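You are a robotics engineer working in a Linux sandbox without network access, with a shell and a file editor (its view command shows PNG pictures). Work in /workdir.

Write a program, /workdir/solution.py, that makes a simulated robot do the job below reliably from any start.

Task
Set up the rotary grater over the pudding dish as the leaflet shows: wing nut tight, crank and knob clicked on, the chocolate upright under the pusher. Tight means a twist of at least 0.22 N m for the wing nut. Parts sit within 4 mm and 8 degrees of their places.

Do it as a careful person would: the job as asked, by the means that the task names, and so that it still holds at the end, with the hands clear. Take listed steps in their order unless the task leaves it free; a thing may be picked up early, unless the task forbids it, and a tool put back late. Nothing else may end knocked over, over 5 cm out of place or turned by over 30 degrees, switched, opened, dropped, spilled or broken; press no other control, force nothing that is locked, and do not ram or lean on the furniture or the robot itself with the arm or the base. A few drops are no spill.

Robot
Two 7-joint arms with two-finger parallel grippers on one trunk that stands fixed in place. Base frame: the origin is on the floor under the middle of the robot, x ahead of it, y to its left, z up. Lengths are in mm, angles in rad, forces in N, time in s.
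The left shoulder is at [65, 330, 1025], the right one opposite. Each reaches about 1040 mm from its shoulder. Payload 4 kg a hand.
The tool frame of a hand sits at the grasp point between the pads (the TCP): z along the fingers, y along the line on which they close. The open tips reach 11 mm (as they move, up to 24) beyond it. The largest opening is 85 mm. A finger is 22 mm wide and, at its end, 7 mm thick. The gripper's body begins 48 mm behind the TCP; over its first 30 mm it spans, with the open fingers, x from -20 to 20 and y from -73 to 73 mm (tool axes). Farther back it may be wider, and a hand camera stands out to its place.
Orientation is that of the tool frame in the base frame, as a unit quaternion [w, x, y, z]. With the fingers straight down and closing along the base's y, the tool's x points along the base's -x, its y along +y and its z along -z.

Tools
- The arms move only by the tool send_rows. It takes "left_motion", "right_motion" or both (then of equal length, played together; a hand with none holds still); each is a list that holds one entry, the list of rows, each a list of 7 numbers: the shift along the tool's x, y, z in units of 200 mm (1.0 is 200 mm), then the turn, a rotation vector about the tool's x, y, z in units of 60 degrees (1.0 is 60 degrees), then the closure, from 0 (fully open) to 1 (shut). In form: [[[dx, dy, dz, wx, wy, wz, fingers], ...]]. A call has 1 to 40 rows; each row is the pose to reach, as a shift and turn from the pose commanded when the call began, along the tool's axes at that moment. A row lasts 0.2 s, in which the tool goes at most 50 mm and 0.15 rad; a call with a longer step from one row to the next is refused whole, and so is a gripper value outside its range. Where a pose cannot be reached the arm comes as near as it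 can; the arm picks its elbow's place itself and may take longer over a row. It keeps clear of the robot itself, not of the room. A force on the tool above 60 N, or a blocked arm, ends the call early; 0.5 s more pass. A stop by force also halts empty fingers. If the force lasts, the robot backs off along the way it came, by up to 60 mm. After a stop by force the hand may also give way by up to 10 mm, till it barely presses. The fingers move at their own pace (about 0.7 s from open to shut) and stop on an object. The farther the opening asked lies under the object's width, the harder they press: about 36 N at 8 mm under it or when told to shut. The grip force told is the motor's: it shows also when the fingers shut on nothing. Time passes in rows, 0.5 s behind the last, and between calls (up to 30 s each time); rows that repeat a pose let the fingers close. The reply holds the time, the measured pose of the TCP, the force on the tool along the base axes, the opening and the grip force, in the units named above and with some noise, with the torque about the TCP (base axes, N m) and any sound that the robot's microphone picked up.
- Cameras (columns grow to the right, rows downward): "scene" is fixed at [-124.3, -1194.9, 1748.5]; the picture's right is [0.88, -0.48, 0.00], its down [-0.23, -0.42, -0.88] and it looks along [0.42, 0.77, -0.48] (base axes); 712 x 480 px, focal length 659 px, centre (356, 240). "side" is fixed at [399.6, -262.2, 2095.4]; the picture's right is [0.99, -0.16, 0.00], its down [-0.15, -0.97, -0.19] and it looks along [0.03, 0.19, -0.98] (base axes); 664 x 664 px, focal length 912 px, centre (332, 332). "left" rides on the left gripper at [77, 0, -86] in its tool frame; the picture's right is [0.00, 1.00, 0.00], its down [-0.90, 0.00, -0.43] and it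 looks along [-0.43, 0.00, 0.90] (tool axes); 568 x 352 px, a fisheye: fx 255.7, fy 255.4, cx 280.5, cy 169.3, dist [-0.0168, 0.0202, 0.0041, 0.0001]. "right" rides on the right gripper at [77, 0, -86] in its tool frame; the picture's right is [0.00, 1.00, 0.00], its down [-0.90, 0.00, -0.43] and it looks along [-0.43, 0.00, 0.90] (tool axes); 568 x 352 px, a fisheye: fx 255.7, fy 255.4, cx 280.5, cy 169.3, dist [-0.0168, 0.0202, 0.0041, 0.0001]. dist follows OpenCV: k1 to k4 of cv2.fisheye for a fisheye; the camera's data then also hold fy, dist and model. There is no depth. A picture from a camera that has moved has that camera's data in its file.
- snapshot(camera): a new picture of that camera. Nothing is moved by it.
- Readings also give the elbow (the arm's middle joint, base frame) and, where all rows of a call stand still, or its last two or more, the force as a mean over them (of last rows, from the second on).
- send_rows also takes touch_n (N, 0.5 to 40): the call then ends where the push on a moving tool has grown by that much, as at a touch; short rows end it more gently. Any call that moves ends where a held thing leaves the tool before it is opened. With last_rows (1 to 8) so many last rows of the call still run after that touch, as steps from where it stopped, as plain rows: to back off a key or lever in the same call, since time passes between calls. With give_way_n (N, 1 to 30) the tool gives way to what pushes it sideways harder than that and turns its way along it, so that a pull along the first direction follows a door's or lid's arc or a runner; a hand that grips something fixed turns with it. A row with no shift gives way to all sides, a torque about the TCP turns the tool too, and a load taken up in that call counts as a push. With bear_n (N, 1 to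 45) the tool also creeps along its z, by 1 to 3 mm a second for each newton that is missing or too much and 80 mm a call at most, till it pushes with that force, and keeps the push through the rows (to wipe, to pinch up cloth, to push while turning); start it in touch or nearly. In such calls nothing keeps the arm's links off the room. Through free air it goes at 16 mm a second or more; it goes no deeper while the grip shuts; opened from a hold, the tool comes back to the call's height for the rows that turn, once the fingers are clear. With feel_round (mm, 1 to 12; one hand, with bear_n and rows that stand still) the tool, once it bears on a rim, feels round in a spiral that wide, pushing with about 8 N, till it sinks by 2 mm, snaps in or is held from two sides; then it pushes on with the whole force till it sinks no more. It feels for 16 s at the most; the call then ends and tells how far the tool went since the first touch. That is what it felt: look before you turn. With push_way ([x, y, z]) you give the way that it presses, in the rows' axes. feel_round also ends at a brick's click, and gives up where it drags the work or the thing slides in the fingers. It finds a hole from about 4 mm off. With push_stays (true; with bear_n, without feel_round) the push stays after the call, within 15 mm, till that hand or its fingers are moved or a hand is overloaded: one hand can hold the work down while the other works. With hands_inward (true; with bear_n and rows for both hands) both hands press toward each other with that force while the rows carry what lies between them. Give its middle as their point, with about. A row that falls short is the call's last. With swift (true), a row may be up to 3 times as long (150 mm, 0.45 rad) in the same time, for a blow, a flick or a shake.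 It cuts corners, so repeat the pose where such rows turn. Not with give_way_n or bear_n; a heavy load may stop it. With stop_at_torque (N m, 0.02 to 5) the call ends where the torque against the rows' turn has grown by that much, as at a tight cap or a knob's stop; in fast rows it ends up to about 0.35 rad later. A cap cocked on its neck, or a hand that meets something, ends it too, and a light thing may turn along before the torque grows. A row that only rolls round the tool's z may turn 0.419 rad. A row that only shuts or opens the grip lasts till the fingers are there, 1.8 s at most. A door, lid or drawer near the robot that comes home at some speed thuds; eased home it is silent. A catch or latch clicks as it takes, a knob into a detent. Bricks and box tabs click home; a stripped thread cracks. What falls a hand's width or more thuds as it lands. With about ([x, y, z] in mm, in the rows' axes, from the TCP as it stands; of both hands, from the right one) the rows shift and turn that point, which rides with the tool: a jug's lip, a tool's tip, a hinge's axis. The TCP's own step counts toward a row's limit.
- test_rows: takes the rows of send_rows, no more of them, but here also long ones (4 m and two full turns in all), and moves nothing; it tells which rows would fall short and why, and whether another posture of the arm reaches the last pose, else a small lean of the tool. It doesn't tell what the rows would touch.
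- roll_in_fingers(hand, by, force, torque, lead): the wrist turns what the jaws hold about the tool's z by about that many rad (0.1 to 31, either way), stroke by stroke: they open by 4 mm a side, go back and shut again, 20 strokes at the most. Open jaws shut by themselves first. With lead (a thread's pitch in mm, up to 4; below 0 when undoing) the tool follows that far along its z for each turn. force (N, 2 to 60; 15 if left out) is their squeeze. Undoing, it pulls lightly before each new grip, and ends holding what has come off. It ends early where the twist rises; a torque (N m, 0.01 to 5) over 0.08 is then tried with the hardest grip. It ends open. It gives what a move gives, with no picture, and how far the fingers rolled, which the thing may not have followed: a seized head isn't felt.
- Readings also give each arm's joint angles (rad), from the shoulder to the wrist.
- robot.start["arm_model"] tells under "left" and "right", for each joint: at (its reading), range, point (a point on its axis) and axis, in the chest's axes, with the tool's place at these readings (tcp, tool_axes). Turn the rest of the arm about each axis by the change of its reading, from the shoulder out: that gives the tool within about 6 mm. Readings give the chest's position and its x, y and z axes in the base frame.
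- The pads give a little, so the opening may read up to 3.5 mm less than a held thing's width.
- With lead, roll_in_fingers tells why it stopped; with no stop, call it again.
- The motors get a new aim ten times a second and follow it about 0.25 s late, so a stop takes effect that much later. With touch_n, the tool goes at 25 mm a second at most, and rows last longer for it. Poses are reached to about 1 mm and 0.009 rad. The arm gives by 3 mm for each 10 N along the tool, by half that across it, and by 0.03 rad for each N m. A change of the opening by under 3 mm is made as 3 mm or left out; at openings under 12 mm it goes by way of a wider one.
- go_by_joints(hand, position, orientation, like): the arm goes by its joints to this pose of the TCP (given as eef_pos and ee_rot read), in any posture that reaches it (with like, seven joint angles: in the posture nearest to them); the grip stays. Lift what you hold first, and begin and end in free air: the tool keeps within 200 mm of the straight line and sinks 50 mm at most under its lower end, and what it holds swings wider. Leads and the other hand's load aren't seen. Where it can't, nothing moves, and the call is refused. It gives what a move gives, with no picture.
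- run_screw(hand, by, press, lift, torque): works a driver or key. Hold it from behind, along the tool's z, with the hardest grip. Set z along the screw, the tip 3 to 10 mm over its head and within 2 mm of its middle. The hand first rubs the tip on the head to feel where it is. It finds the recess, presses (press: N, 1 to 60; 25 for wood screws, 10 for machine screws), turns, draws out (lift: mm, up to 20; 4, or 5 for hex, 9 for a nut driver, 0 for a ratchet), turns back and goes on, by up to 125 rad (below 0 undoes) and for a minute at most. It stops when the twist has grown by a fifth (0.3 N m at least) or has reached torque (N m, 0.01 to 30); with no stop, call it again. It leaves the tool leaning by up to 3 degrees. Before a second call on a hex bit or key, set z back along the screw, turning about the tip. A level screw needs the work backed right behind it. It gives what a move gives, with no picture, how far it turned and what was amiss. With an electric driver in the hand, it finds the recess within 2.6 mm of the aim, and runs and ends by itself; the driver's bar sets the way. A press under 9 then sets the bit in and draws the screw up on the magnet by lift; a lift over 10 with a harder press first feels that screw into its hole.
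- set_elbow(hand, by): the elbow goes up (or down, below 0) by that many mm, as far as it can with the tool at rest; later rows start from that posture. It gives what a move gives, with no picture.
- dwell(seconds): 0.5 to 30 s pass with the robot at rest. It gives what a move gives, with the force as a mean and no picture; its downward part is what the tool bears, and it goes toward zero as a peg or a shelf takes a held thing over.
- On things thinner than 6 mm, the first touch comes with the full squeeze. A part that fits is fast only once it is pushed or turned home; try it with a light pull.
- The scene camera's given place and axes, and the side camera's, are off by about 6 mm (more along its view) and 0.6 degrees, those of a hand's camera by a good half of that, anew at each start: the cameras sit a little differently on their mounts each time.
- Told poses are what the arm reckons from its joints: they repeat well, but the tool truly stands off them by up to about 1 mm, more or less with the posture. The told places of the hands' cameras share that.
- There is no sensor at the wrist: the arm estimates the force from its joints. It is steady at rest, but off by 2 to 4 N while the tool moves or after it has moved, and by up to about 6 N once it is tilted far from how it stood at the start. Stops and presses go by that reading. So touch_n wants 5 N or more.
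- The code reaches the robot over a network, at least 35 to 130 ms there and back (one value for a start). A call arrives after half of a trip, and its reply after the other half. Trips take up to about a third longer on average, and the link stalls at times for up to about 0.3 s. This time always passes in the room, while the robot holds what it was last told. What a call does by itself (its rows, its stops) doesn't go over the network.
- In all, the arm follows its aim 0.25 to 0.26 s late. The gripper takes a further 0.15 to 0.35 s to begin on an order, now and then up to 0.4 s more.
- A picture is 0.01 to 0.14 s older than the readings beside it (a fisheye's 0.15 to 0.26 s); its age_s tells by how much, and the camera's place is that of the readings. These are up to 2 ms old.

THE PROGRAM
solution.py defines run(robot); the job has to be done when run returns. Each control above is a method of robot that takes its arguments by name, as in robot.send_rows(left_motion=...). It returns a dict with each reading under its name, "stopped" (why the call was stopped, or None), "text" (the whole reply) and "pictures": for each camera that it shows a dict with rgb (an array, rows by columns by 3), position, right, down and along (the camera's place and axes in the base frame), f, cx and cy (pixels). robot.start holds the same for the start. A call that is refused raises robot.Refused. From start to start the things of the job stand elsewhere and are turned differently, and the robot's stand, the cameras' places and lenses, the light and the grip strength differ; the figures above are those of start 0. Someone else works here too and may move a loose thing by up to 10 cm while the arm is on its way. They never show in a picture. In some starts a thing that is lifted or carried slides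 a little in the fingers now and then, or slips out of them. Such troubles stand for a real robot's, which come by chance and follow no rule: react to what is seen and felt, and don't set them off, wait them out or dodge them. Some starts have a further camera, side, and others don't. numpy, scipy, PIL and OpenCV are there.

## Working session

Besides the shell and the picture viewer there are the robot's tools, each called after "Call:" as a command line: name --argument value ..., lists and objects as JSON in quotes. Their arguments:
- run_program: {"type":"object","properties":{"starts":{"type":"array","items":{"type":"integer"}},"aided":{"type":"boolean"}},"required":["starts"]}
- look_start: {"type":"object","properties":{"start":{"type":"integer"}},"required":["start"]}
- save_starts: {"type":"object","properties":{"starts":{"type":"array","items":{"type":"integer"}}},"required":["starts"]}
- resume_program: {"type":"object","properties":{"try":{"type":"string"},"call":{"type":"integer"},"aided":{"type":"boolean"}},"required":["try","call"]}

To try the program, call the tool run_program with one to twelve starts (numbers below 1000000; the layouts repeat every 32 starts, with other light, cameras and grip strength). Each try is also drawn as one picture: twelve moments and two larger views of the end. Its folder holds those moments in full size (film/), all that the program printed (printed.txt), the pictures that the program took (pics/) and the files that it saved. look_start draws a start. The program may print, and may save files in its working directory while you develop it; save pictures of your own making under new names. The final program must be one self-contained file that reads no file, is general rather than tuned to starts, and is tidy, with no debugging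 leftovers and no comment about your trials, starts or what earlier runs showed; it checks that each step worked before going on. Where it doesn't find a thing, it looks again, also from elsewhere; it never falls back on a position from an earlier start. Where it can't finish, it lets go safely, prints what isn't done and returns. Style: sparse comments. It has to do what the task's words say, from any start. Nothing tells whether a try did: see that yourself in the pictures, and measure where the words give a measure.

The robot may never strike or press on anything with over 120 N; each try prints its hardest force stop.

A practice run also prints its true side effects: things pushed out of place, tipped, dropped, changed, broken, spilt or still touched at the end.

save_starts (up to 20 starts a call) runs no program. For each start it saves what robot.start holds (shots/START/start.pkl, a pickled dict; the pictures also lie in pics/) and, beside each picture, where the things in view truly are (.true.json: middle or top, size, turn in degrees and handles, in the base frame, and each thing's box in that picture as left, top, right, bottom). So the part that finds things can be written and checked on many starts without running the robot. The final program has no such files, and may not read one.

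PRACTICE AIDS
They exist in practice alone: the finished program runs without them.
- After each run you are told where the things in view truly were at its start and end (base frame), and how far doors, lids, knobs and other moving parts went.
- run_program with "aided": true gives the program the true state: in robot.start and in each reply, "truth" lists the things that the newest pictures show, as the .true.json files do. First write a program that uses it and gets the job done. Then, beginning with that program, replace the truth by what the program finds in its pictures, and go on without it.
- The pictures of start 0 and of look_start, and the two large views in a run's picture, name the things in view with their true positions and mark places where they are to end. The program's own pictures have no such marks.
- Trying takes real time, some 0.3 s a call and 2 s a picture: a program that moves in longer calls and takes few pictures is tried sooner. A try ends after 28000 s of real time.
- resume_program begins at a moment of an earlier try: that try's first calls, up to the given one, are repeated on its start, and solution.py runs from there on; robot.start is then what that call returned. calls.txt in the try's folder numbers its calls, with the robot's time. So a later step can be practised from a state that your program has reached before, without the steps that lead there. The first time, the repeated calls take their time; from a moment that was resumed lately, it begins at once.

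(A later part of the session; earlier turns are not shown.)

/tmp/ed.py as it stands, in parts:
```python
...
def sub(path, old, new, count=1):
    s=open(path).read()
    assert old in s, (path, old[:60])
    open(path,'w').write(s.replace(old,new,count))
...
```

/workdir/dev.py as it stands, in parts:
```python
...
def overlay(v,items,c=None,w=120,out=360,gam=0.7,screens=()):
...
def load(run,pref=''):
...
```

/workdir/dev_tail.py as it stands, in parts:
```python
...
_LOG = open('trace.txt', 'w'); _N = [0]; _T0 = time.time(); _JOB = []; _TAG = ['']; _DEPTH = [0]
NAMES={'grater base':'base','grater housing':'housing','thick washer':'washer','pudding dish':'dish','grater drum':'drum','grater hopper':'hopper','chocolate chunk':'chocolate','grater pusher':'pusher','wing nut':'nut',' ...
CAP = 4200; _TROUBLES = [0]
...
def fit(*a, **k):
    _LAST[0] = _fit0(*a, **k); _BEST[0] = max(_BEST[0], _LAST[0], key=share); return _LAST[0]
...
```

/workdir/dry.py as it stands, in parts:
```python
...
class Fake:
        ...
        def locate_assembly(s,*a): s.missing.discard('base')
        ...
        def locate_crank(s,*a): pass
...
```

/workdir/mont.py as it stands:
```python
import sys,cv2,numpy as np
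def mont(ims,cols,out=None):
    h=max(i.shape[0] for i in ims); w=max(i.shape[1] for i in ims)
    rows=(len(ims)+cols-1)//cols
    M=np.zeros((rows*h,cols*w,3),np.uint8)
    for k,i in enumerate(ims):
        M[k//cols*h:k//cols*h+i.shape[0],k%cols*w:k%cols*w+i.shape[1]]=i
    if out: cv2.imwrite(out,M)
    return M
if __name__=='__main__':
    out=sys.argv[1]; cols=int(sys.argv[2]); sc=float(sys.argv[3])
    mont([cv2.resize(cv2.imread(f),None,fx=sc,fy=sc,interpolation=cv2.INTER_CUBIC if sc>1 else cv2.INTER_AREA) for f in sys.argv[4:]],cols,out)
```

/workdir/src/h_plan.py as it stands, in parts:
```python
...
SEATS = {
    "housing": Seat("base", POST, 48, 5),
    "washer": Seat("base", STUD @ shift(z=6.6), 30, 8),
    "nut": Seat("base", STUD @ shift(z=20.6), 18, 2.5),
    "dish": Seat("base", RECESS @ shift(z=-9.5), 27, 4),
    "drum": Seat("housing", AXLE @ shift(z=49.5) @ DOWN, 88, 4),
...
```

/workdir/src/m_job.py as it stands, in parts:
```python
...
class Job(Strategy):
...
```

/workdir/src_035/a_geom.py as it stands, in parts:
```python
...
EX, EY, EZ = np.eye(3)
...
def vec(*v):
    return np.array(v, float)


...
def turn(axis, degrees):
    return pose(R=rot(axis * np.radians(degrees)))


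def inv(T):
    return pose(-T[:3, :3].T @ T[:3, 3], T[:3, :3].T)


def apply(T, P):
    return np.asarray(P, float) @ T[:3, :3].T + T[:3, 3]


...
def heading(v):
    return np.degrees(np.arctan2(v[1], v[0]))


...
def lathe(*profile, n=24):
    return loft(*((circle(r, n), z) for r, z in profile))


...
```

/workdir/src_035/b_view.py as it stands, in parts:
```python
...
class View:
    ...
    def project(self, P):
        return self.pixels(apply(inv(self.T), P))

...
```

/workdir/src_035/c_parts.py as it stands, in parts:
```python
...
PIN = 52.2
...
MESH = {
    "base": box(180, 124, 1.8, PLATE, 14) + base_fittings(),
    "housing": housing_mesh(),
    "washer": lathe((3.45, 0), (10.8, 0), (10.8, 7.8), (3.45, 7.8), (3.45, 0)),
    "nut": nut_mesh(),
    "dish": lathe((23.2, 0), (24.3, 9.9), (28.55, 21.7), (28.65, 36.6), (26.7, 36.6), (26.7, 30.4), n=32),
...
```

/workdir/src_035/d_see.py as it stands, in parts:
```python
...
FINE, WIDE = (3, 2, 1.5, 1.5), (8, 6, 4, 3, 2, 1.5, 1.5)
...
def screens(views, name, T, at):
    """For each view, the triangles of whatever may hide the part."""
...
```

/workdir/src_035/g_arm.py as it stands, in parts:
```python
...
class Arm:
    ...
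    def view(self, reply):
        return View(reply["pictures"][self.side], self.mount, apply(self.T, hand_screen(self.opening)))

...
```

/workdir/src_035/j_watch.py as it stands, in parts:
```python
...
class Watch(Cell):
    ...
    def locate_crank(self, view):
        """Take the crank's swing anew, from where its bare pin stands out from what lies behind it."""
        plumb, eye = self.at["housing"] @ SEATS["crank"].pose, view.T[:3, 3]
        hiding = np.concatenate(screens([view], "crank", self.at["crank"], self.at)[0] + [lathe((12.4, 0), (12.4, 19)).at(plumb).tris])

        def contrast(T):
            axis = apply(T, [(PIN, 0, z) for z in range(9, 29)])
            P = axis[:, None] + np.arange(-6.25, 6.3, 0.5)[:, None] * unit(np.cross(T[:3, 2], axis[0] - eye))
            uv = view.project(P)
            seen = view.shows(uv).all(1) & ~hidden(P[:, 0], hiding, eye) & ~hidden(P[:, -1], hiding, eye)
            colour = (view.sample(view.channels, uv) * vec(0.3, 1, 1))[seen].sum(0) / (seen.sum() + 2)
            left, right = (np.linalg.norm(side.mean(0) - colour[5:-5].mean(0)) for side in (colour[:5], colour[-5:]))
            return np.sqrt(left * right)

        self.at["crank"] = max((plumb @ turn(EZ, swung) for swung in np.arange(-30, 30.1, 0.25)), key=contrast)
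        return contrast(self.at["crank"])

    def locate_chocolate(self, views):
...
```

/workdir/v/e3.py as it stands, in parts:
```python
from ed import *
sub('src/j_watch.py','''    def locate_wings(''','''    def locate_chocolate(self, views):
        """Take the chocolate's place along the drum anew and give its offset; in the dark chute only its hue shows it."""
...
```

```bash
cd /workdir && sed -n 50,80p dev.py; cat > v/k1.py <<'E'
from dev import *
ims=[]
for run in ('36:30','36:25'):
    S=load(run)
    for s in S:
        tag=s['tag'] if isinstance(s,dict) else s.tag
        if 'aim_knob' in tag: print(run,tag)
E
./py v/k1.py; grep -n "knob\|locate_crank" runs/036_start25/trace.txt | cut -c1-200 | sed -n 1,60p
```

```text
        with open(d+'/log.pkl','rb') as f:
            while f.peek(1): S.append(pickle.load(f))
    def mk(s):
        c=s['cam']
        return View(s['pic'],s.get('mount'),apply(s[c],hand_screen(s['op'][c=='right'])) if c in('left','right') else None)
    return [(s,mk(s)) for s in S if s['tag'].startswith(pref)]
def start(s): return pickle.load(open(f'/workdir/shots/{s}/start.pkl','rb'))
def truth(s):
    T={}
    for f in glob.glob(f'/workdir/shots/{s}/pics/*.true.json'):
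        for t in json.load(open(f))['things']: T[t['name']]=t
    return T
def stand(s):
    T=truth(s)
    for n,c in (('small burner cap',(569,-452)),('fridge door',(311,531)),('oven mode dial',(335,-429)),('front left knob',(443,-524))):
        if n in T: return np.array(T[n]['centre'][:2])-c
    return {2:vec(50,50),25:vec(50,100)}[s]
def rectify(v,x0,x1,y0,y1,z=900,res=1.):
    X,Y=np.meshgrid(np.arange(x1,x0,-res),np.arange(y1,y0,-res),indexing='ij')
    P=np.stack([X,Y,0*X+z],-1); uv=v.project(P); ok=v.shows(uv,1)&(apply(inv(v.T),P)[...,2]>0)
    return (v.sample(v.rgb,uv)*ok[...,None])[...,::-1].astype(np.uint8).copy()
def wire(v,lines,sc=1.5):
    im=cv2.resize(np.ascontiguousarray(v.pic['rgb'][...,::-1]),None,fx=sc,fy=sc,interpolation=cv2.INTER_CUBIC); im=(255*(im/255.)**0.75).astype(np.uint8)
    for a,b in lines:
        P=np.linspace(a,b,40); ok=apply(inv(v.T),P)[:,2]>10
        if ok.sum()>1: cv2.polylines(im,[((v.project(P[ok])+0.5)*sc).astype(np.int32)],False,(0,255,0),1)
    return im
def boxlines(lo,hi):
    import itertools
    C=[np.array(c,float) for c in itertools.product(*zip(lo,hi))]
    return [(a,b) for i,a in enumerate(C) for b in C[i+1:] if (a!=b).sum()==1]
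37:[43 158s]       missing {'knob', 'nut', 'chocolate', 'washer'}
39:[43 168s]       missing {'knob', 'nut', 'chocolate', 'washer'}
40:[43 168s]    recognise  chocolate knob washer nut
42:[43 184s]       found knob [451.9  81.3 911.4] [1.  0.1 0.1] err [ 0.9 -0.7 -0.6] tilt 86 yaw 1.0
496:[400 1754s]   next_move knob
497:[400 1759s]   next_move -> <knob right c14 w24 lean 18/20 cam 0.3 n6 to [571.2  -3.6 955.3]> True
498:[400 1759s]   seat <knob right c14 w24 lean 18/20 cam 0.3 n6 to [571.2  -3.6 955.3]>
499:[400 1759s]    take <knob right c14 w24 lean 18/20 cam 0.3 n6 to [571.2  -3.6 955.3]>
510:[412 1802s]     locate knob M(0.94,69.0) True moved [ 0.4 -0.1 -0. ] 0.4deg err [ 1.3 -0.8 -0.6] tilt 86 yaw 1.0
514:[415 1812s]    !! take Trouble('the fingers have missed the knob')
525:[428 1846s]    recognise  base housing drum dish hopper crank pusher chocolate knob washer nut False
526:[428 1848s]       found knob [411.3 148.6 911.4] [1.  0.1 0.1] err [ 0.2 -0.5  0.4] tilt 86 yaw -57.0
528:[428 1848s]    recognise  base housing drum dish hopper crank pusher chocolate knob washer nut True
530:[428 1848s]    recognise  base housing drum dish hopper crank pusher chocolate knob washer nut True
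533:[428 1848s]   next_move knob
534:[428 1853s]    make_way knob
568:[456 1940s]   next_move knob
569:[456 1945s]    make_way knob
603:[484 2057s]   next_move knob
604:[484 2063s]   next_move -> <knob left c22 w24 lean 18/62 cam -0.2 n8 to [571.2  -3.6 955.3]> True
605:[484 2063s]   seat <knob left c22 w24 lean 18/62 cam -0.2 n8 to [571.2  -3.6 955.3]>
606:[484 2063s]    take <knob left c22 w24 lean 18/62 cam -0.2 n8 to [571.2  -3.6 955.3]>
612:[491 2086s]     locate knob M(0.73,66.0) True moved [-1.3  0.6 -0. ] 1.4deg err [-1.   0.1  0.4] tilt 86 yaw -57.0
625:[503 2123s]    back_drum <knob left c22 w24 lean 18/62 cam -0.2 n8 to [571.2  -3.6 955.3]>
634:[511 2156s]    aim <knob left c22 w24 lean 18/62 cam -0.2 n8 to [571.2  -3.6 955.3]> 
635:[513 2161s]     locate_in_hand knob M(0.67,62.0) 0.67 moved [-1.3  0.5 -0.6] 8.5deg err [-1.2  0.3 -0.9] tilt 89 yaw 176.0
637:[513 2161s]     locate_crank 18.51 swing -11.8 err [-7.1 -0.4  0.2] tilt 90 yaw -6.0
666:[527 2264s]    aim <knob left c22 w24 lean 18/62 cam -0.2 n8 to [571.2  -3.6 955.3]> 
667:[529 2270s]     locate_in_hand knob M(0.53,49.0) 0.30 moved [0. 0. 0.] 0.0deg err [-3.2  2.1 -0.4] tilt 93 yaw 163.0
669:[529 2270s]     locate_crank 4.73 swing -28.5 err [-19.8  -1.4   2.6] tilt 90 yaw -1.0
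696:[542 2366s]    aim <knob left c22 w24 lean 18/62 cam -0.2 n8 to [571.2  -3.6 955.3]> 
697:[544 2374s]     locate_in_hand knob M(0.54,51.0) 0.29 moved [0. 0. 0.] 0.0deg err [-3.4  2.4 -1. ] tilt 93 yaw 162.0
699:[544 2374s]     locate_crank 7.49 swing 10.0 err [-4.8 -1.1  0. ] tilt 90 yaw -2.0
705:[547 2406s]    aim <knob left c22 w24 lean 18/62 cam -0.2 n8 to [571.2  -3.6 955.3]> 
706:[549 2410s]     locate_in_hand knob M(0.56,53.0) 0.29 moved [0. 0. 0.] 0.0deg err [-3.6  1.8 -0.5] tilt 93 yaw 162.0
708:[549 2411s]     locate_crank 15.14 swing 5.0 err [-7.1 -1.3 -1.2] tilt 90 yaw -3.0
716:[554 2422s]    lay_anew knob  
717:[554 2427s]    lay_anew -> <knob left c23 w24 lean 70/25 cam -0.3 n5 to [471.7 -76.8 910.4]>
718:[554 2427s]    set_down <knob left c23 w24 lean 70/25 cam -0.3 n5 to [471.7 -76.8 910.4]>
727:[564 2440s]     locate_in_hand knob M(0.76,54.0) 0.76 moved [ 1.  -2.3 -4.2] 18.7deg err [-2.2  0.2 -1.7] tilt 73 yaw 140.0
735:[572 2448s]     locate knob M(0.75,61.0) True moved [ 3.6 -3.  -0. ] 10.9deg err [-0.3 -0.3 -0.6] tilt 86 yaw 153.0
736:[572 2448s]   !! seat Trouble("the knob doesn't go in")
739:[572 2448s]   next_move knob
740:[572 2452s]   next_move -> <knob right c5 w24 lean 18/21 cam 0.3 n4 to [571.7 -11.9 955.5]> True
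741:[572 2452s]   seat <knob right c5 w24 lean 18/21 cam 0.3 n4 to [571.7 -11.9 955.5]>
742:[572 2452s]    take <knob right c5 w24 lean 18/21 cam 0.3 n4 to [571.7 -11.9 955.5]>
749:[580 2461s]     locate knob M(0.93,68.0) True moved [ 0.7  0.9 -0. ] 1.1deg err [ 0.5  0.6 -0.6] tilt 86 yaw 153.0
758:[588 2468s]    back_drum <knob right c5 w24 lean 18/21 cam 0.3 n4 to [571.7 -11.9 955.5]>
765:[594 2477s]    aim <knob right c5 w24 lean 18/21 cam 0.3 n4 to [571.7 -11.9 955.5]> 
766:[596 2479s]     locate_in_hand knob M(0.95,87.0) 0.95 moved [ 0.4 -0.1 -0.2] 1.1deg err [ 0.5  0.3 -0.9] tilt 89 yaw 175.0
768:[596 2480s]     locate_crank 49.06 swing 16.0 err [0.5 0.4 0.6] tilt 90 yaw -3.0
802:[616 2516s]     sits knob M(0.90,44.0)  moved [ 0.  -0.7  0.1] 0.4deg err [ 0.7  1.7 -0.7] tilt 90 yaw 178.0
918:[712 2615s]     sits knob M(0.85,35.0)  moved [ 0.3 -0.4  0.2] 0.2deg err [-0.1  1.1 -0.7] tilt 90 yaw 178.0Traceback (most recent call last):
  File "/workdir/v/k1.py", line 6, in <module>
    tag=s['tag'] if isinstance(s,dict) else s.tag
                                            ^^^^^
AttributeError: 'tuple' object has no attribute 'tag'
```

```bash
cd /workdir && cat > v/k1.py <<'E'
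from dev import *
ims=[]
for run in ('36:30','36:25'):
    S=load(run,'aim_knob')
    for s,v in [S[0],S[1],S[4]]:
        at=s['state']['at']; print(run,s['tag'])
        c=v.project(apply(at['crank'],(PIN,0,20)))
        ims.append(overlay(v,[(MESH['crank'],at['housing']@SEATS['crank'].pose)],c,160,400))
cv2.imwrite('v/k1.png',np.vstack([np.hstack(ims[:3]),np.hstack(ims[3:])]))
E
./py v/k1.py; cat src/h_plan.py
```

```text
36:30 aim_knob@535
36:30 aim_knob@540
36:30 aim_knob@600
36:25 aim_knob@513
36:25 aim_knob@529
36:25 aim_knob@596


# ---------------------------------------------------------------- ways to take a part and bring it to its place

def across(heading, height):
    return shift(z=height) @ turn(EZ, heading + 90) @ DOWN


def endwise(height):
    return shift(z=height) @ turn(EX, 90)


# the tool's pose in the part, the width there, how far the pads may reach beyond, cost
PINCHES = {
    "housing": [(across(90, 122), 35.2, 9, 0), (across(0, 124), 40.4, 5, 10), (across(90, 89.5), 56.4, 15, 20),
                (across(90, 42), 32.2, 15, 20), (across(0, 42), 32.4, 15, 20)],
    "washer": [(across(0, 5.5), 21.6, 4.2, 0)],
    "nut": [(across(90, 6), 16, 4.7, 0), (across(0, 13), 34, 9, 12)],
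    "dish": [(across(0, 29), 57.3, 10, 0)],
    "drum": [(across(0, 90), 52.4, 11, 0)],
    "crank": [(across(90, 11), 24.8, 9.5, 0)] + [(across(a, 13.5), 24.8, 5, 5) for a in (0, 30, 60, 120, 150)],
    "knob": [(across(0, 26), 24.5, 8, 0), (endwise(17.5), 34.7, 15, 15)],
    "hopper": [(across(90, 29), 42.1, 12, 0), (across(0, 29), 47.1, 12, 0)],
    "chocolate": [(across(0, 25), 22.4, 5, 0)],
    "pusher": [(across(90, 29), 26.2, 6, 0), (across(0, 29), 31.1, 6, 0)],
}
PLAY = 12

# in the leaflet's order: what a part sits on, its pose there, how far before that it starts its way in,
# and how far short of it the part may stop when it has gone in
Seat = namedtuple("Seat", "parent pose lead slack")
SEATS = {
    "housing": Seat("base", POST, 48, 5),
    "washer": Seat("base", STUD @ shift(z=6.6), 30, 8),
    "nut": Seat("base", STUD @ shift(z=20.6), 18, 2.5),
    "dish": Seat("base", RECESS @ shift(z=-9.5), 27, 4),
    "drum": Seat("housing", AXLE @ shift(z=49.5) @ DOWN, 88, 4),
    "crank": Seat("housing", AXLE @ shift(z=34.5), 28, 7),
    "knob": Seat("crank", shift(PIN, 0, 7.5), 35, 7),
    "hopper": Seat("housing", shift(z=119), 24, 4),
    "chocolate": Seat("housing", shift(z=140), 30, 5),
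    "pusher": Seat("housing", shift(z=142.5), 29, 5),
}
CLICKED = ("crank", "knob")

Goal = namedtuple("Goal", "pose out cost")
Plan = namedtuple("Plan", "cost arm name width held pick goal poses postures")


def earlier(name):
    return list(SEATS)[:list(SEATS).index(name)]


def later(name):
    return list(SEATS)[list(SEATS).index(name) + 1:]


def seat_of(name, at, loose):
    parent = SEATS[name].parent
    return (seat_of(parent, at, loose) if parent in loose else at[parent]) @ SEATS[name].pose


def seat_goals(name, at, loose):
    T = seat_of(name, at, loose)
    cost = -30 if name == "chocolate" else 0  # the fingers always come close to the hopper's rim
    ways = [(S, cost) for S in SPINS[name]]
    if name == "nut":  # it bottoms after whole turns, and has to do so where the fingers can bear on its wings' faces
        ways = [(S @ turn(EZ, a), 15 * (abs(a) > 45)) for S in SPINS[name] for a in range(-60, 61, 15)]
    return [Goal(T @ S, T[:3, 2] * SEATS[name].lead, cost) for S, cost in ways]


def pinch(frame, tilt, width, room):
    """The tool's pose in a part's frame; a tilt above 0 brings the hand's camera over the part."""
    down = vec(-np.sin(np.radians(tilt)), 0, np.cos(np.radians(tilt)))
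    tip = tip_reach(width)
    middle, corner = vec(0, 0, tip - 9), vec(-11 * np.clip(tilt / 20, -1, 1), 0, tip)
    reach = 11 * abs(down[0]) + 9 * max(down[2], 0)
    spot = middle
    if abs(tilt) < 80 and reach > room:
        spot = middle + (corner - middle) * min(1, (reach - room) / ((corner - middle) @ down))
    return frame @ turn(EY, tilt) @ pose(-spot)


def lean(T):
    return angle(T[:3, 2], -EZ)


def awkward(T, free):
    """Cost of a tool pose with so much room round the hand: leaning, with the camera low, or in a tight spot."""
    return 0.06 * lean(T) + 8 * max(0, -T[2, 0]) + 60 / max(free - 3, 0.5) - 5


def upward(T):
    return [moved(T, h * EZ) for h in (0, 20, 40, 60)]


def way_in(T, out):
    return [T, T @ shift(z=-30), moved(T, out / 2)] + upward(moved(T, out))[:3]


class Planner:
    """Plans for one part among the things `at` their poses; `holder` is the arm that has it already."""

    def __init__(self, cell, name, at, holder=None, mounted=()):
        self.cell, self.name, self.start, self.holder = cell, name, at[name], holder
        self.others = cloud({k: T for k, T in at.items() if k != name})
        self.loose = cKDTree(cloud({k: T for k, T in at.items() if k != name and k in cell.loose and k not in mounted}))
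        self.bare = {arm: cell.space(arm, self.others, hand_balls(50), alone=True) for arm in cell.arms}
        self.known = {}

    def room_for(self, poses, opening):
        if not any(arm.chain.within_reach(poses[0]) for arm in self.cell.arms):
            return 0
        corners = np.array([apply(T, hand_corners(opening)[2:]) for T in poses])
        free = min(room_gap(self.cell.walls, corners).min() - 4, corners[..., 2].min() - COUNTER + 1)
        for T in poses:
            if free > 4:
                free = min(free, hand_clearance(T, opening, self.others))
        return free

    def picks(self, G, width):
        """(cost, tool pose, the part in the tool's frame) for the pinch G on each like side of the part."""
        own = apply(self.start, CLOUD[self.name])
        for S in ALIKE[self.name]:
            T = self.start @ S @ G
            if T[2, 2] > -0.3 or abs(T[2, 1]) > 0.72:
                continue
            tips = np.r_[hand_corners(width)[:2], hand_corners(width + PLAY)[:2]]
            back = max(0, COUNTER + 1.2 - apply(T, tips)[..., 2].min()) / -T[2, 2]
            T = T @ shift(z=-back)
            free = self.room_for(upward(T), width + PLAY) if back < 7 else 0
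            if free > 4 and min(hand_clearance(A, width + PLAY, own) for A in upward(T)[:2]) > 3:
                yield awkward(T, free) + back + 10 * T[2, 1] ** 2, T, inv(G @ shift(z=-round(back, 1)))

    def places(self, held, width, goals):
        for goal in goals:
            T = goal.pose @ inv(held)
            free = self.room_for(way_in(T, goal.out), width + PLAY - 3) if T[2, 2] < -0.03 else 0
            if free > 4:
                yield awkward(T, free) + goal.cost, goal

    def open_to_part(self, goal):
        swept = [apply(moved(goal.pose, s * goal.out), CLOUD[self.name]) for s in (0, 0.5, 1)]
        return self.loose.query(np.concatenate(swept), distance_upper_bound=7)[0].min() > 6

    def grips(self):
        """(cost, width, tool pose, the part in the tool's frame) for all ways to take the part."""
        if self.holder:
            return [(0, round(self.holder.opening), self.holder.T, self.holder.held)]
        return [(cost + c, width, T, held)
                for frame, width, room, cost in PINCHES[self.name]
                for flip in ((0, 180) if len(SPINS[self.name]) == 1 else (0,))
                for tilt in range(-170, 171, 10)
                for c, T, held in self.picks(pinch(frame @ turn(EZ, flip), tilt, width, room), width)]

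    def options(self, goals):
        goals, places, found = [goal for goal in goals if self.open_to_part(goal)], {}, []
        for cost, width, T, held in self.grips() if goals else ():
            key = (held.round(1) + 0).tobytes()
            if key not in places:
                places[key] = list(self.places(held, width, goals))
            for c, goal in places[key]:
                turned = 3 - np.trace((T @ held)[:3, :3].T @ goal.pose[:3, :3])
                found.append((cost + c + turned, width, T, held, goal))
        return sorted(found, key=lambda option: option[0])

    def carry(self, space, pick, held, goal, long_way):
        """Tool poses that lift the part, take it low across the counter and bring it before its place."""
        first, last = moved(pick @ held, 40 * EZ), moved(goal.pose, goal.out)
        spin, way = rotvec(last @ inv(first)), last[:3, 3] - first[:3, 3]
        if long_way:
            spin = spin - 2 * np.pi * unit(spin)
        lifts, found = np.arange(0, 221, 20), []
        spare = max(0, 8 - (room_gap(space.room, apply(first @ inv(held), space.hand[:, :3])) - space.hand[:, 3]).min())
        for bend in (0, 70, -70, 140, -140):
            n = int(max(np.hypot(np.linalg.norm(way), 2.3 * bend) / 70, np.linalg.norm(spin) / 0.45)) + 1
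            s = np.linspace(0, 1, 3 * n + 1)[:, None]
            track = first[:3, 3] + s * way + 4 * s * (1 - s) * bend * unit(np.cross(EZ, way))
            if bend and not self.cell.over_counter(track[1:-1], 20).all():
                continue
            line = np.array([pose(p, rot(t * spin) @ first[:3, :3]) @ inv(held) for p, t in zip(track, s)])
            grid = np.array([shift(z=h) for h in lifts]) @ line[:, None]
            free = (space.hand_room(grid, spare) > 7) & space.chain.within_reach(grid)
            stretches = [free[max(k - 3, 0):k + 4].all(0) for k in range(0, len(line), 3)]
            if all(stretch.any() for stretch in stretches):
                poses = [column[stretch.argmax()] for column, stretch in zip(grid[::3], stretches)]
                found.append((np.mean([(T @ held)[2, 3] for T in poses]) + 0.15 * abs(bend), poses + [line[-1]]))
                if found[-1][0] < track[:, 2].mean() + 35:
                    break
        return min(found, key=lambda f: f[0])[1] if found else None

    def stage(self, arm, T):
        key = arm.side, T.round(1).tobytes()
            self.known[key] = self.bare[arm].postures(T, 14)

    def best(self, goals, also=None, effort=120):
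        """The easiest plan that brings the part to one of the goals, or None."""
        best, tries = None, 0
        for cost, width, pick, held, goal in self.options(goals):
            if tries > effort or best and (cost > best.cost or tries > 10):
                break
            for arm in [self.holder] if self.holder else self.cell.arms:
                ends = [(arm.q[None], np.zeros(1)) if self.holder else self.stage(arm, pick)]
                if len(ends[0][0]):
                    ends.append(self.stage(arm, goal.pose @ inv(held)))
                if not len(ends[-1][0]) or best and cost + sum(c.min() for _, c in ends) > best.cost:
                    continue
                tries += 1
                space = self.cell.space(arm, self.others, hand_balls(width, apply(held, CLOUD[self.name])), alone=True)
                for long_way in (False, True) if gap(pick @ held, goal.pose)[1] > 100 else (False,):
                    poses = self.carry(space, pick, held, goal, long_way)
                    if poses is None:
                        continue
                    stages = [space.postures(T, 14) for T in poses[:-1]] + [self.stage(arm, poses[-1])]
                    postures, strain = space.thread([ends[0], *stages, ends[1]], arm.q)
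                    plan = Plan(cost + strain + 12 * self.cell.setbacks[self.name, arm], arm, self.name, width, held, pick, goal, poses, postures)
                    if plan.cost < (best.cost if best else np.inf) and (also is None or also(plan)):
                        best = plan
        return best


def in_the_way(plan, at):
    """The things, nearest first, that the plan's hand or part comes close to."""
    poses = upward(plan.pick) + way_in(plan.goal.pose @ inv(plan.held), plan.goal.out)
    swept = cKDTree(np.concatenate([apply(T @ plan.held, CLOUD[plan.name]) for T in poses[4:]]))
    free = {}
    for name, T in at.items():
        P = apply(T, CLOUD[name])
        free[name] = min(swept.query(P)[0].min() - 2, *(hand_clearance(A, plan.width + PLAY, P) for A in poses))
    return sorted((name for name in free if free[name] < 8), key=free.get)


def disc(middle, radius):
    return np.concatenate([np.c_[middle[:2] + circle(r), np.full(24, COUNTER)] for r in np.linspace(10, radius, 5)])


def swept(plan):
    """Points of the hand and the part where they pass low over the counter."""
    poses = upward(plan.pick) + way_in(plan.goal.pose @ inv(plan.held), plan.goal.out)
    P = np.concatenate([apply(T, np.r_[hand_corners(plan.width + PLAY).reshape(-1, 3), apply(plan.held, CLOUD[plan.name])]) for T in poses])
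    return P[P[:, 2] < COUNTER + 75]


def wrench(base, swing, tilt):
    """The tool's pose on the wing nut, swung round the stud from the side away from the post."""
    return base @ STUD @ shift(z=16.5) @ turn(EZ, swing - 90) @ DOWN @ turn(EY, tilt) @ shift(7.5, 0, -2 - tip_reach(16))


def backing(drum):
    """(cost, tool pose) in which two fingers, 36 mm apart, rest against the end of the drum's collar."""
    along = heading(-drum[:3, 2])
    for roll, tilt, flip in product((0, 20, -20, 40, -40), (0, 20, 40), (0, 180)):
        R = turn(EZ, along + 180) @ turn(EX, roll) @ DOWN @ turn(EY, tilt) @ turn(EZ, flip)
        T = pose(apply(drum, (0, 0, 96))) @ R @ shift(z=(3 if tilt else 12) - tip_reach(36))
        depth = apply(inv(drum) @ T, hand_corners(36)[:2])[..., 2].min() - 96
        yield abs(roll) / 8 + tilt / 8, moved(T, -depth * drum[:3, 2])
```

View /workdir/v/k1.png

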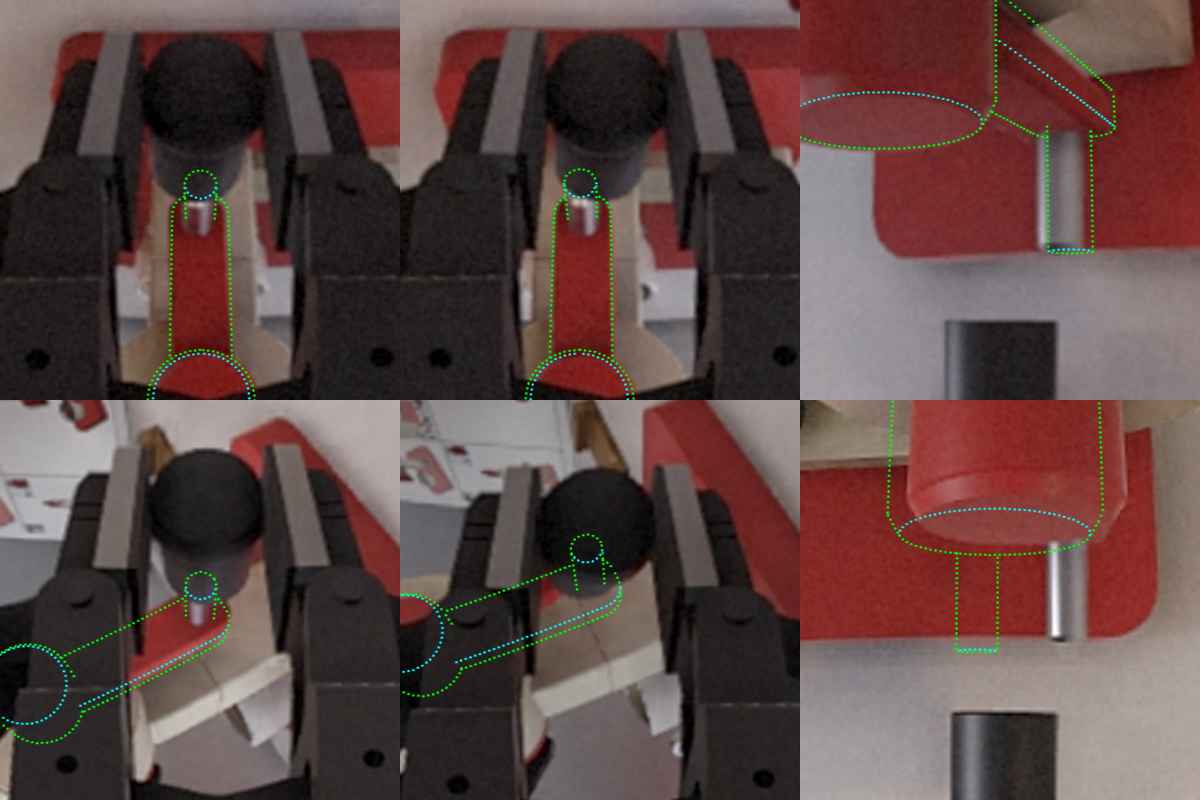

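```bash
cd /workdir && sed -n 1,100p src/d_see.py; sed -n 215,262p src/d_see.py
```

```text
# ---------------------------------------------------------------- fitting a part to pictures

ON_COUNTER = vec(15, 15, 0.2, 0.01, 0.01, 15)
FINE, WIDE = (3, 2, 1.5, 1.5), (8, 6, 4, 3, 2, 1.5, 1.5)
Match = namedtuple("Match", "pose share length")


def share(match):
    return match.share


def nudge(d):
    """Pose of a small shift (mm) and turn (degrees)."""
    return pose(d[:3], rot(np.radians(d[3:6])))


def fit(views, mesh, T0, spread, frame=None, screens=None, reaches=WIDE, focus=np.inf):
    """Lay the mesh's edges on those in the pictures. `spread` says how far the pose may be off along the axes
    of `frame`; edges within `focus` mm of it count most. Gives the pose, the share of the edges that the
    pictures bear out, and the length of the outline in sight."""
    frame = pose(T0[:3, 3]) if frame is None else frame
    local, x = inv(frame) @ T0, np.zeros(6)

    def place(x):
        return frame @ nudge(x) @ local

    for reach in reaches:
        T, seen = place(x), []
        for i, view in enumerate(views):
            idx, s, normal, outline = view.edge_points(mesh, T, screens[i] if screens else ())
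            if len(idx):
                P = mesh.edges[idx, 0] * (1 - s) + mesh.edges[idx, 1] * s
                uv = view.project(apply(T, P))
                to_end = np.linalg.norm(view.project(apply(T, mesh.edges[idx])) - uv[:, None], axis=2).min(1)
                offset, strength = view.find_edges(uv, normal, reach, np.clip(to_end, 1, 5))
                seen.append((view, P, normal, uv + offset[:, None] * normal, strength, outline))
        if sum(s[5].sum() for s in seen) < 8:
            return Match(T0, 0, 0)

        def residual(x):
            T = place(x)
            return np.concatenate([((view.project(apply(T, P)) - goal) * normal).sum(1) for view, P, normal, goal, *_ in seen])

        strength, outline = (np.concatenate([s[k] for s in seen]) for k in (4, 5))
        r = residual(x)
        J = np.stack([(residual(x + 0.01 * e) - r) / 0.01 for e in np.eye(6)], 1)
        far = np.linalg.norm(apply(inv(frame) @ T, np.concatenate([s[1] for s in seen])), axis=1)
        depth = np.concatenate([np.linalg.norm(apply(T, P) - view.T[:3, 3], axis=1) for view, P, *_ in seen])
        worth = np.minimum(depth / 100, 1) ** 3 / (1 + (far / focus) ** 2)
        trust = strength ** 2 / (strength ** 2 + 25) * np.where(outline, 1, 0.5) * worth
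        step = np.zeros(6)
        for _ in range(6):
            w = trust / (1 + ((r + J @ step) / (0.45 * reach)) ** 2) ** 2
            step = -np.linalg.solve(J.T @ (J * w[:, None]) + np.diag(2 / spread ** 2), J.T @ (w * r) + 2 * x / spread ** 2)
        x = x + step
    borne_out = (np.abs(r + J @ step) < np.maximum(1, 130 / depth)) & (strength > 2.5)
    weights = np.where(outline, 1, 0.3) * worth
    return Match(place(x), weights @ borne_out / (weights.sum() + 5), outline @ worth)


def camera_mount(pictures):
    """How a hand's camera truly sits, from pictures of its open fingers; None if they don't show well."""
    views, mesh = [View(pic) for pic in pictures], finger_mesh()
    for view in views:
        view.told = EYE
    best = Match(None, 0, 0)
    for x, y, z in [(0, 0, 0), *product((-3, 3), (0, -3, 3), (0, -6, 6))]:
        best = max(best, fit(views, mesh, shift(x, y, z), vec(5, 5, 5, 0.25, 0.25, 0.25)), key=share)
        if best.share > 0.9:
            break
    return inv(EYE) @ inv(best.pose) @ EYE if best.share > 0.75 else None


def camera_lean(views, at):
    """The mount, turned about the fingertips so that the things too lie where the pictures show them."""
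    mesh, tips, turns = scene(at), shift(z=5), [np.zeros(3)]
    for view in views:
        frame = view.told @ inv(EYE) @ tips
        match = fit([view], mesh, np.eye(4), vec(0.3, 0.3, 0.3, 0.6, 0.6, 0.6), frame, [[view.screen]])
        turns += [rotvec(inv(frame) @ match.pose @ frame)] * 2 * int(match.share > 0.5)
    return inv(EYE) @ tips @ pose(R=rot(-np.mean(turns, 0))) @ inv(tips) @ EYE @ views[0].mount


# ---------------------------------------------------------------- finding things

def plane(xs, ys, z):
    return np.stack([*np.meshgrid(xs, ys, indexing="ij"), np.full((len(xs), len(ys)), z)], -1)


def find_hob(views):
    """The front left corner of the dark hob in the light counter, or None."""
    P = plane(np.arange(100, 1000, 2), np.arange(-900, 500, 2), COUNTER + 2)
    X, Y, _ = plane(np.arange(-100, 101, 2), np.arange(-100, 101, 2), 0).transpose(2, 0, 1)
    hob = (X > 0) & (Y < 0)
    outside, inside = (X > -40) & ~hob & (np.maximum(-X, Y) < 30), hob & (np.minimum(X, -Y) < 30)
    pattern = (outside / outside.sum() - inside / inside.sum()).astype(np.float32)
    score = 0
    for view in views:
            if (cKDTree(apply(A, CLOUD[other])).query(P)[0] < 3.5).mean() > 0.45:
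                return True
    return False


def screens(views, name, T, at):
    """For each view, the triangles of whatever may hide the part."""
    found = []
    for view in views:
        eye = view.T[:3, 3]
        sight = centre(name, T) - eye
        found.append([view.screen])
        for other, A in at.items():
            d = centre(other, A) - eye
            along = np.clip(d @ sight / (sight @ sight), 0, 1)
            if other != name and np.linalg.norm(d - along * sight) < RADIUS[other] + along * RADIUS[name]:
                found[-1].append(apply(A, MESH[other].tris))
    return found


def refit(views, name, T, at, spread=ON_COUNTER, reaches=FINE):
    return fit(views, MESH[name], T, spread, pose(centre(name, T)), screens(views, name, T, at), reaches)


def polish(views, name, match, at, spread=ON_COUNTER):
    """The best of several fits that begin round the match."""
    middle = pose(centre(name, match.pose))
    for d in np.diag([2.5, 2.5, 0, 0, 0, 6])[[0, 1, 5]]:
        for sign in (1, -1):
            if match.share < 0.85:
                match = max(match, refit(views, name, middle @ nudge(sign * d) @ inv(middle) @ match.pose, at, spread), key=share)
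    return match


def search(scan, views, name, at, ways, ruled_out):
    """The best match for a part among the things `at` their poses, for these ways to lie (rest, height of the top)."""
    guesses = sorted((g for way in ways for g in scan.guesses(name, *way)), key=lambda g: -g[0])
    tried, matches = list(ruled_out), [Match(None, 0, 0)]
    for score, T in guesses:
        if len(matches) > 5 + len(ways) or score < 0.1:
            break
        if any(far < 7 and turned < 25 for far, turned in (apart(name, T, A) for A in tried)):
            continue
        tried.append(T)
        if stands(name, T, at) and right_colour(views, name, T, at) and not overlap(name, T, at):
            match = refit(views, name, T, at)
            matches += [match] * int(match.length > 1.5 * RADIUS[name])
    return polish(views, name, max(matches, key=share), at) if len(matches) > 1 else matches[0]
```

```bash
cd /workdir && cat > v/k2.py <<'E'
from dev import *
import os
for d in sorted(glob.glob('runs/03[56]_start*')):
    run=d.split('/')[1].replace('_start',':')
    for s,v in load(run,'aim_knob'):
        st=s['state']; j=Job.__new__(Job); j.at=dict(st['at']); j.loose=set(st['loose']); j.missing=set()
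        j.locate_assembly(v, j.at['knob'][:3,3])
        plumb=j.at['housing']@SEATS['crank'].pose
        old=j.at['crank']
        c=j.locate_crank(v); sw=heading((inv(plumb)@j.at['crank'])[:3,0])
        hid=screens([v],'crank',old,j.at)
        ms=[fit([v],MESH['crank'],plumb@turn(EZ,a),vec(.3,.3,.3,.1,.1,4),plumb,hid,FINE) for a in range(-24,25,6)]
        m=max(ms,key=share)
        t={x['name']:x for x in s['truth']}
        tr=''
        if 'grater crank' in t and 'grater drum' in t:
            d_=(vec(*t['grater crank']['centre'])-t['grater drum']['centre'])@plumb[:3,:3]; tr=round(np.degrees(np.arctan2(d_[1],d_[0])),1)
        print(run,s['tag'],f'c {c:.0f} pin {sw:.1f} | edges {heading((inv(plumb)@m.pose)[:3,0]):.1f} sh {m.share:.2f} len {m.length:.0f}',np.array([x.share for x in ms]),'true',tr)
E
./py v/k2.py
```

```text
035:1 aim_knob@366 c 41 pin 3.5 | edges 6.4 sh 0.35 len 113 [0.16 0.11 0.2  0.19 0.27 0.35 0.31 0.21 0.24] true 2.6
035:1 aim_knob@386 c 8 pin 23.5 | edges 0.9 sh 0.64 len 92 [0.34 0.46 0.42 0.52 0.64 0.61 0.64 0.59 0.54] true -2.5
035:10 aim_knob@359 c 37 pin 1.0 | edges 1.1 sh 0.49 len 87 [0.3  0.32 0.31 0.44 0.49 0.43 0.31 0.3  0.25] true 2.0
035:10 aim_knob@378 c 4 pin 18.5 | edges 12.0 sh 0.41 len 98 [0.27 0.37 0.4  0.41 0.41 0.41 0.41 0.36 0.31] true -0.5
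035:14 aim_knob@372 c 38 pin 0.5 | edges 1.1 sh 0.60 len 95 [0.26 0.37 0.27 0.45 0.6  0.44 0.33 0.3  0.25] true -1.5
035:14 aim_knob@390 c 3 pin -18.5 | edges 11.1 sh 0.59 len 97 [0.54 0.54 0.54 0.59 0.58 0.59 0.59 0.43 0.44] true -1.2
035:15 aim_knob@363 c 42 pin -0.3 | edges 0.5 sh 0.60 len 81 [0.31 0.29 0.3  0.48 0.6  0.48 0.31 0.26 0.23] true 0.5
035:15 aim_knob@378 c 4 pin 18.5 | edges -7.0 sh 0.33 len 83 [0.19 0.26 0.27 0.33 0.29 0.3  0.31 0.25 0.22] true -0.1
035:16 aim_knob@455 c 42 pin 3.0 | edges 12.0 sh 0.27 len 90 [0.1  0.13 0.07 0.26 0.26 0.26 0.27 0.13 0.14] true 2.7
035:16 aim_knob@471 c 6 pin -18.5 | edges -13.1 sh 0.45 len 100 [0.32 0.33 0.45 0.31 0.43 0.29 0.34 0.29 0.28] true -2.5
035:17 aim_knob@364 c 39 pin 2.3 | edges 4.7 sh 0.50 len 99 [0.29 0.34 0.35 0.49 0.48 0.5  0.46 0.35 0.29] true 1.6
035:17 aim_knob@383 c 3 pin -29.8 | edges -8.8 sh 0.62 len 87 [0.45 0.55 0.56 0.62 0.58 0.6  0.51 0.44 0.38] true -1.1
035:18 aim_knob@373 c 35 pin -1.8 | edges -1.2 sh 0.51 len 98 [0.23 0.22 0.23 0.38 0.51 0.35 0.21 0.23 0.21] true 0.4
035:18 aim_knob@391 c 4 pin 27.8 | edges 5.7 sh 0.45 len 81 [0.32 0.4  0.43 0.45 0.39 0.45 0.42 0.39 0.29] true -0.7
035:21 aim_knob@373 c 41 pin 1.3 | edges 1.2 sh 0.49 len 86 [0.13 0.14 0.14 0.29 0.49 0.31 0.14 0.17 0.13] true 1.6
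035:21 aim_knob@389 c 3 pin 18.5 | edges 6.0 sh 0.86 len 84 [0.62 0.66 0.76 0.85 0.83 0.86 0.75 0.67 0.6 ] true 0.2
035:22 aim_knob@336 c 48 pin 2.5 | edges 5.5 sh 0.33 len 127 [0.12 0.16 0.17 0.28 0.27 0.33 0.33 0.15 0.24] true 0.7
035:22 aim_knob@354 c 12 pin 24.0 | edges -1.4 sh 0.49 len 95 [0.24 0.32 0.45 0.44 0.49 0.38 0.4  0.39 0.34] true -1.6
035:4 aim_knob@360 c 39 pin -0.3 | edges -0.1 sh 0.65 len 98 [0.33 0.35 0.37 0.51 0.65 0.45 0.38 0.35 0.3 ] true -1.4
035:4 aim_knob@376 c 5 pin 18.5 | edges -5.9 sh 0.88 len 78 [0.63 0.71 0.84 0.88 0.88 0.88 0.81 0.64 0.61] true 1.3
035:7 aim_knob@460 c 42 pin 4.2 | edges 6.6 sh 0.34 len 90 [0.14 0.12 0.17 0.15 0.33 0.34 0.29 0.2  0.16] true 2.4
035:7 aim_knob@479 c 7 pin 18.2 | edges -6.0 sh 0.33 len 87 [0.23 0.23 0.21 0.33 0.22 0.27 0.16 0.22 0.18] true 0.1
035:8 aim_knob@363 c 40 pin -3.5 | edges -1.0 sh 0.42 len 128 [0.22 0.25 0.37 0.38 0.42 0.38 0.28 0.29 0.35] true -4.8
035:8 aim_knob@381 c 11 pin -17.5 | edges -1.1 sh 0.66 len 97 [0.34 0.47 0.43 0.66 0.65 0.6  0.6  0.58 0.56] true -3.0
036:24 aim_knob@744 c 39 pin 0.0 | edges 0.1 sh 0.92 len 95 [0.51 0.51 0.56 0.73 0.92 0.73 0.59 0.56 0.46] true 0.0
036:24 aim_knob@763 c 4 pin 18.5 | edges -1.1 sh 0.83 len 81 [0.54 0.58 0.71 0.8  0.83 0.79 0.73 0.63 0.55] true 0.3
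036:25 aim_knob@513 c 19 pin -11.7 | edges 2.3 sh 0.48 len 21 [0.11 0.24 0.24 0.13 0.48 0.43 0.3  0.36 0.  ] true 2.8
036:25 aim_knob@529 c 5 pin -28.5 | edges -13.4 sh 0.18 len 19 [0.08 0.14 0.18 0.12 0.   0.   0.   0.   0.  ] true 16.2
036:25 aim_knob@544 c 7 pin 10.0 | edges 18.0 sh 0.45 len 52 [0.25 0.4  0.33 0.37 0.32 0.27 0.39 0.45 0.21] true 16.4
036:25 aim_knob@549 c 15 pin 5.0 | edges 17.3 sh 0.63 len 13 [0.06 0.12 0.2  0.18 0.25 0.19 0.19 0.63 0.19] true 19.2
036:25 aim_knob@596 c 49 pin 16.0 | edges 12.8 sh 0.66 len 87 [0.33 0.37 0.36 0.44 0.43 0.39 0.66 0.61 0.54] true 17.4
036:25 aim_knob@616 c 5 pin 18.5 | edges -6.2 sh 0.75 len 81 [0.51 0.61 0.63 0.75 0.75 0.74 0.69 0.54 0.55] true 1.0
036:30 aim_knob@535 c 13 pin -5.5 | edges 1.2 sh 0.85 len 43 [0.14 0.13 0.4  0.17 0.85 0.38 0.17 0.09 0.  ] true 1.6
036:30 aim_knob@540 c 17 pin -8.5 | edges -0.3 sh 0.65 len 23 [0.13 0.25 0.48 0.28 0.65 0.29 0.25 0.   0.  ] true 1.6
036:30 aim_knob@545 c 19 pin -13.8 | edges -1.7 sh 0.81 len 22 [0.26 0.28 0.53 0.3  0.81 0.43 0.   0.   0.  ] true -0.8
036:30 aim_knob@550 c 21 pin -14.7 | edges -1.3 sh 0.68 len 22 [0.31 0.15 0.35 0.1  0.68 0.3  0.   0.   0.  ] true -0.2
036:30 aim_knob@600 c 40 pin -3.3 | edges -7.3 sh 0.28 len 123 [0.04 0.03 0.2  0.28 0.23 0.2  0.13 0.05 0.05] true -0.7
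036:30 aim_knob@615 c 20 pin 17.5 | edges 1.3 sh 0.69 len 94 [0.6  0.64 0.68 0.63 0.69 0.59 0.48 0.48 0.37] true 3.9
036:32 aim_knob@447 c 48 pin 4.2 | edges 13.1 sh 0.71 len 95 [0.39 0.43 0.48 0.53 0.64 0.69 0.71 0.61 0.68] true 4.6
036:32 aim_knob@463 c 13 pin 18.8 | edges 18.3 sh 0.52 len 97 [0.27 0.34 0.37 0.44 0.51 0.5  0.5  0.52 0.43] true 2.3
036:35 aim_knob@439 c 47 pin 0.0 | edges 0.2 sh 0.59 len 74 [0.26 0.28 0.3  0.53 0.59 0.52 0.3  0.31 0.26] true 0.4
036:35 aim_knob@459 c 4 pin 28.2 | edges -7.6 sh 0.65 len 82 [0.41 0.46 0.54 0.65 0.59 0.61 0.54 0.5  0.42] true 0.7
036:37 aim_knob@387 c 45 pin -0.8 | edges -0.6 sh 0.69 len 130 [0.35 0.4  0.47 0.56 0.69 0.59 0.55 0.56 0.65] true -1.1
036:37 aim_knob@404 c 10 pin -17.5 | edges -1.3 sh 0.77 len 96 [0.37 0.52 0.48 0.77 0.77 0.67 0.71 0.66 0.67] true -1.1
036:43 aim_knob@388 c 45 pin -0.8 | edges -0.3 sh 0.82 len 85 [0.43 0.37 0.43 0.68 0.82 0.7  0.56 0.49 0.4 ] true -0.4
036:43 aim_knob@406 c 4 pin 27.8 | edges -0.6 sh 0.45 len 81 [0.32 0.43 0.44 0.44 0.45 0.45 0.41 0.37 0.32] true 0.3
036:60 aim_knob@612 c 44 pin -0.3 | edges 22.8 sh 0.65 len 101 [0.38 0.35 0.39 0.56 0.65 0.64 0.52 0.6  0.65] true -1.9
036:60 aim_knob@630 c 6 pin -17.5 | edges -0.0 sh 0.76 len 95 [0.4  0.53 0.51 0.64 0.76 0.69 0.72 0.71 0.67] true 0.0
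036:61 aim_knob@601 c 49 pin 0.0 | edges 0.8 sh 0.80 len 85 [0.38 0.43 0.39 0.58 0.8  0.53 0.42 0.35 0.38] true 1.4
036:61 aim_knob@618 c 12 pin 18.3 | edges -5.9 sh 0.71 len 84 [0.5  0.62 0.64 0.71 0.7  0.7  0.68 0.54 0.53] true 1.7
```

```bash
cd /workdir && cat > v/e42.py <<'E'
from ed import *
sub('src/j_watch.py','''        """Take the crank's swing anew, from where its bare pin stands out from what lies behind it."""
        plumb, eye = self.at["housing"] @ SEATS["crank"].pose, view.T[:3, 3]
        hiding = np.concatenate(screens([view], "crank", self.at["crank"], self.at)[0] + [lathe((12.4, 0), (12.4, 19)).at(plumb).tris])
''','''        """Take the crank's swing anew, from where its bare pin stands out; if the knob hides that, from its edges."""
        plumb, eye = self.at["housing"] @ SEATS["crank"].pose, view.T[:3, 3]
        before = screens([view], "crank", self.at["crank"], self.at)
        hiding = np.concatenate(before[0] + [lathe((12.4, 0), (12.4, 19)).at(plumb).tris])
''')
sub('src/j_watch.py','''        self.at["crank"] = max((plumb @ turn(EZ, swung) for swung in np.arange(-30, 30.1, 0.25)), key=contrast)
        return contrast(self.at["crank"])
''','''        T = max((plumb @ turn(EZ, swung) for swung in np.arange(-30, 30.1, 0.25)), key=contrast)
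        if contrast(T) < 25:
            match = max((fit([view], MESH["crank"], plumb @ turn(EZ, swung), vec(0.3, 0.3, 0.3, 0.1, 0.1, 4), plumb, before, FINE)
                         for swung in range(-24, 25, 6)), key=share)
            T = match.pose if match.share > 0.4 else self.at["crank"]
        self.at["crank"] = T
''')
E
./py v/e42.py && ./mk.sh && ./py -c "import solution" 2>&1 | tail -3; cat v/nutstat.py; cat v/tt.sh
```

```text
import glob,re,sys,numpy as np
for f in sorted(glob.glob(f'runs/0{sys.argv[1]}_start*/trace.txt')):
    P=[]; st=[]; base=None
    for l in open(f):
        m=re.search(r'locate_assembly.*yaw (\S+)',l)
        if m and not P: base=float(m[1])
        m=re.search(r'send (.) \[(.*?)\] F \[(.*?)\] Mz (\S+) sw (\S+) (\S+) nut \[\((\S+), (\S+)\)\] op (\S+)',l)
        if m: P.append((m[1],float(m[4]),int(m[5]),int(m[6]),float(m[7]),float(m[8]),float(m[9])))
        m=re.search(r'strain (\S+)',l)
        if m: st.append((len(P)-1,float(m[1])))
    y=np.array([p[4] for p in P]); d=-((np.diff(y)+135+45)%360-180); tot=np.r_[0,np.cumsum(d)]
    print(f[5:16],P[0][0],'rel0 %.0f z0 %.0f total %.0f'%((y[0]-base)%360,P[0][5],tot[-1]),'n',len(st))
    out=[]; last=None
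    for i,s in st:
        if tot[i]>tot[-1]-150:
            k=round(tot[i]-tot[-1])
            out.append(f'{k}{"T" if P[i-1][6]>25 else "h"}{s:.2f}')
    print('     ',' '.join(out if len(out)<14 else out[:7]+['...']+out[-6:]))
#!/bin/bash
# tt.sh RUN START MINSCREWED N
f=/workdir/runs/$(printf %03d $1)_start$2/trace.txt
grep -E " sw |strain" $f | awk -v m=${3:-1700} '{for(i=1;i<=NF;i++) if($i=="sw" && $(i+2)>=m) on=1} on' | head -${4:-80} | sed -E 's/^\[([0-9]+) [0-9]+s\] +/\1 /; s/\. send . \[[^]]*\] //; s/ +/ /g; s/\[ /[/g; s/\{.stop_at_torque.: 0.9\}/D/; s/; the commanded pose.*//; s/\(right hand\)|\(left hand\)//; s/stopped in row/STOP/; s/nut \[\(([-0-9.]+), [0-9.]+\)\]/n\1/' | cut -c1-130
```

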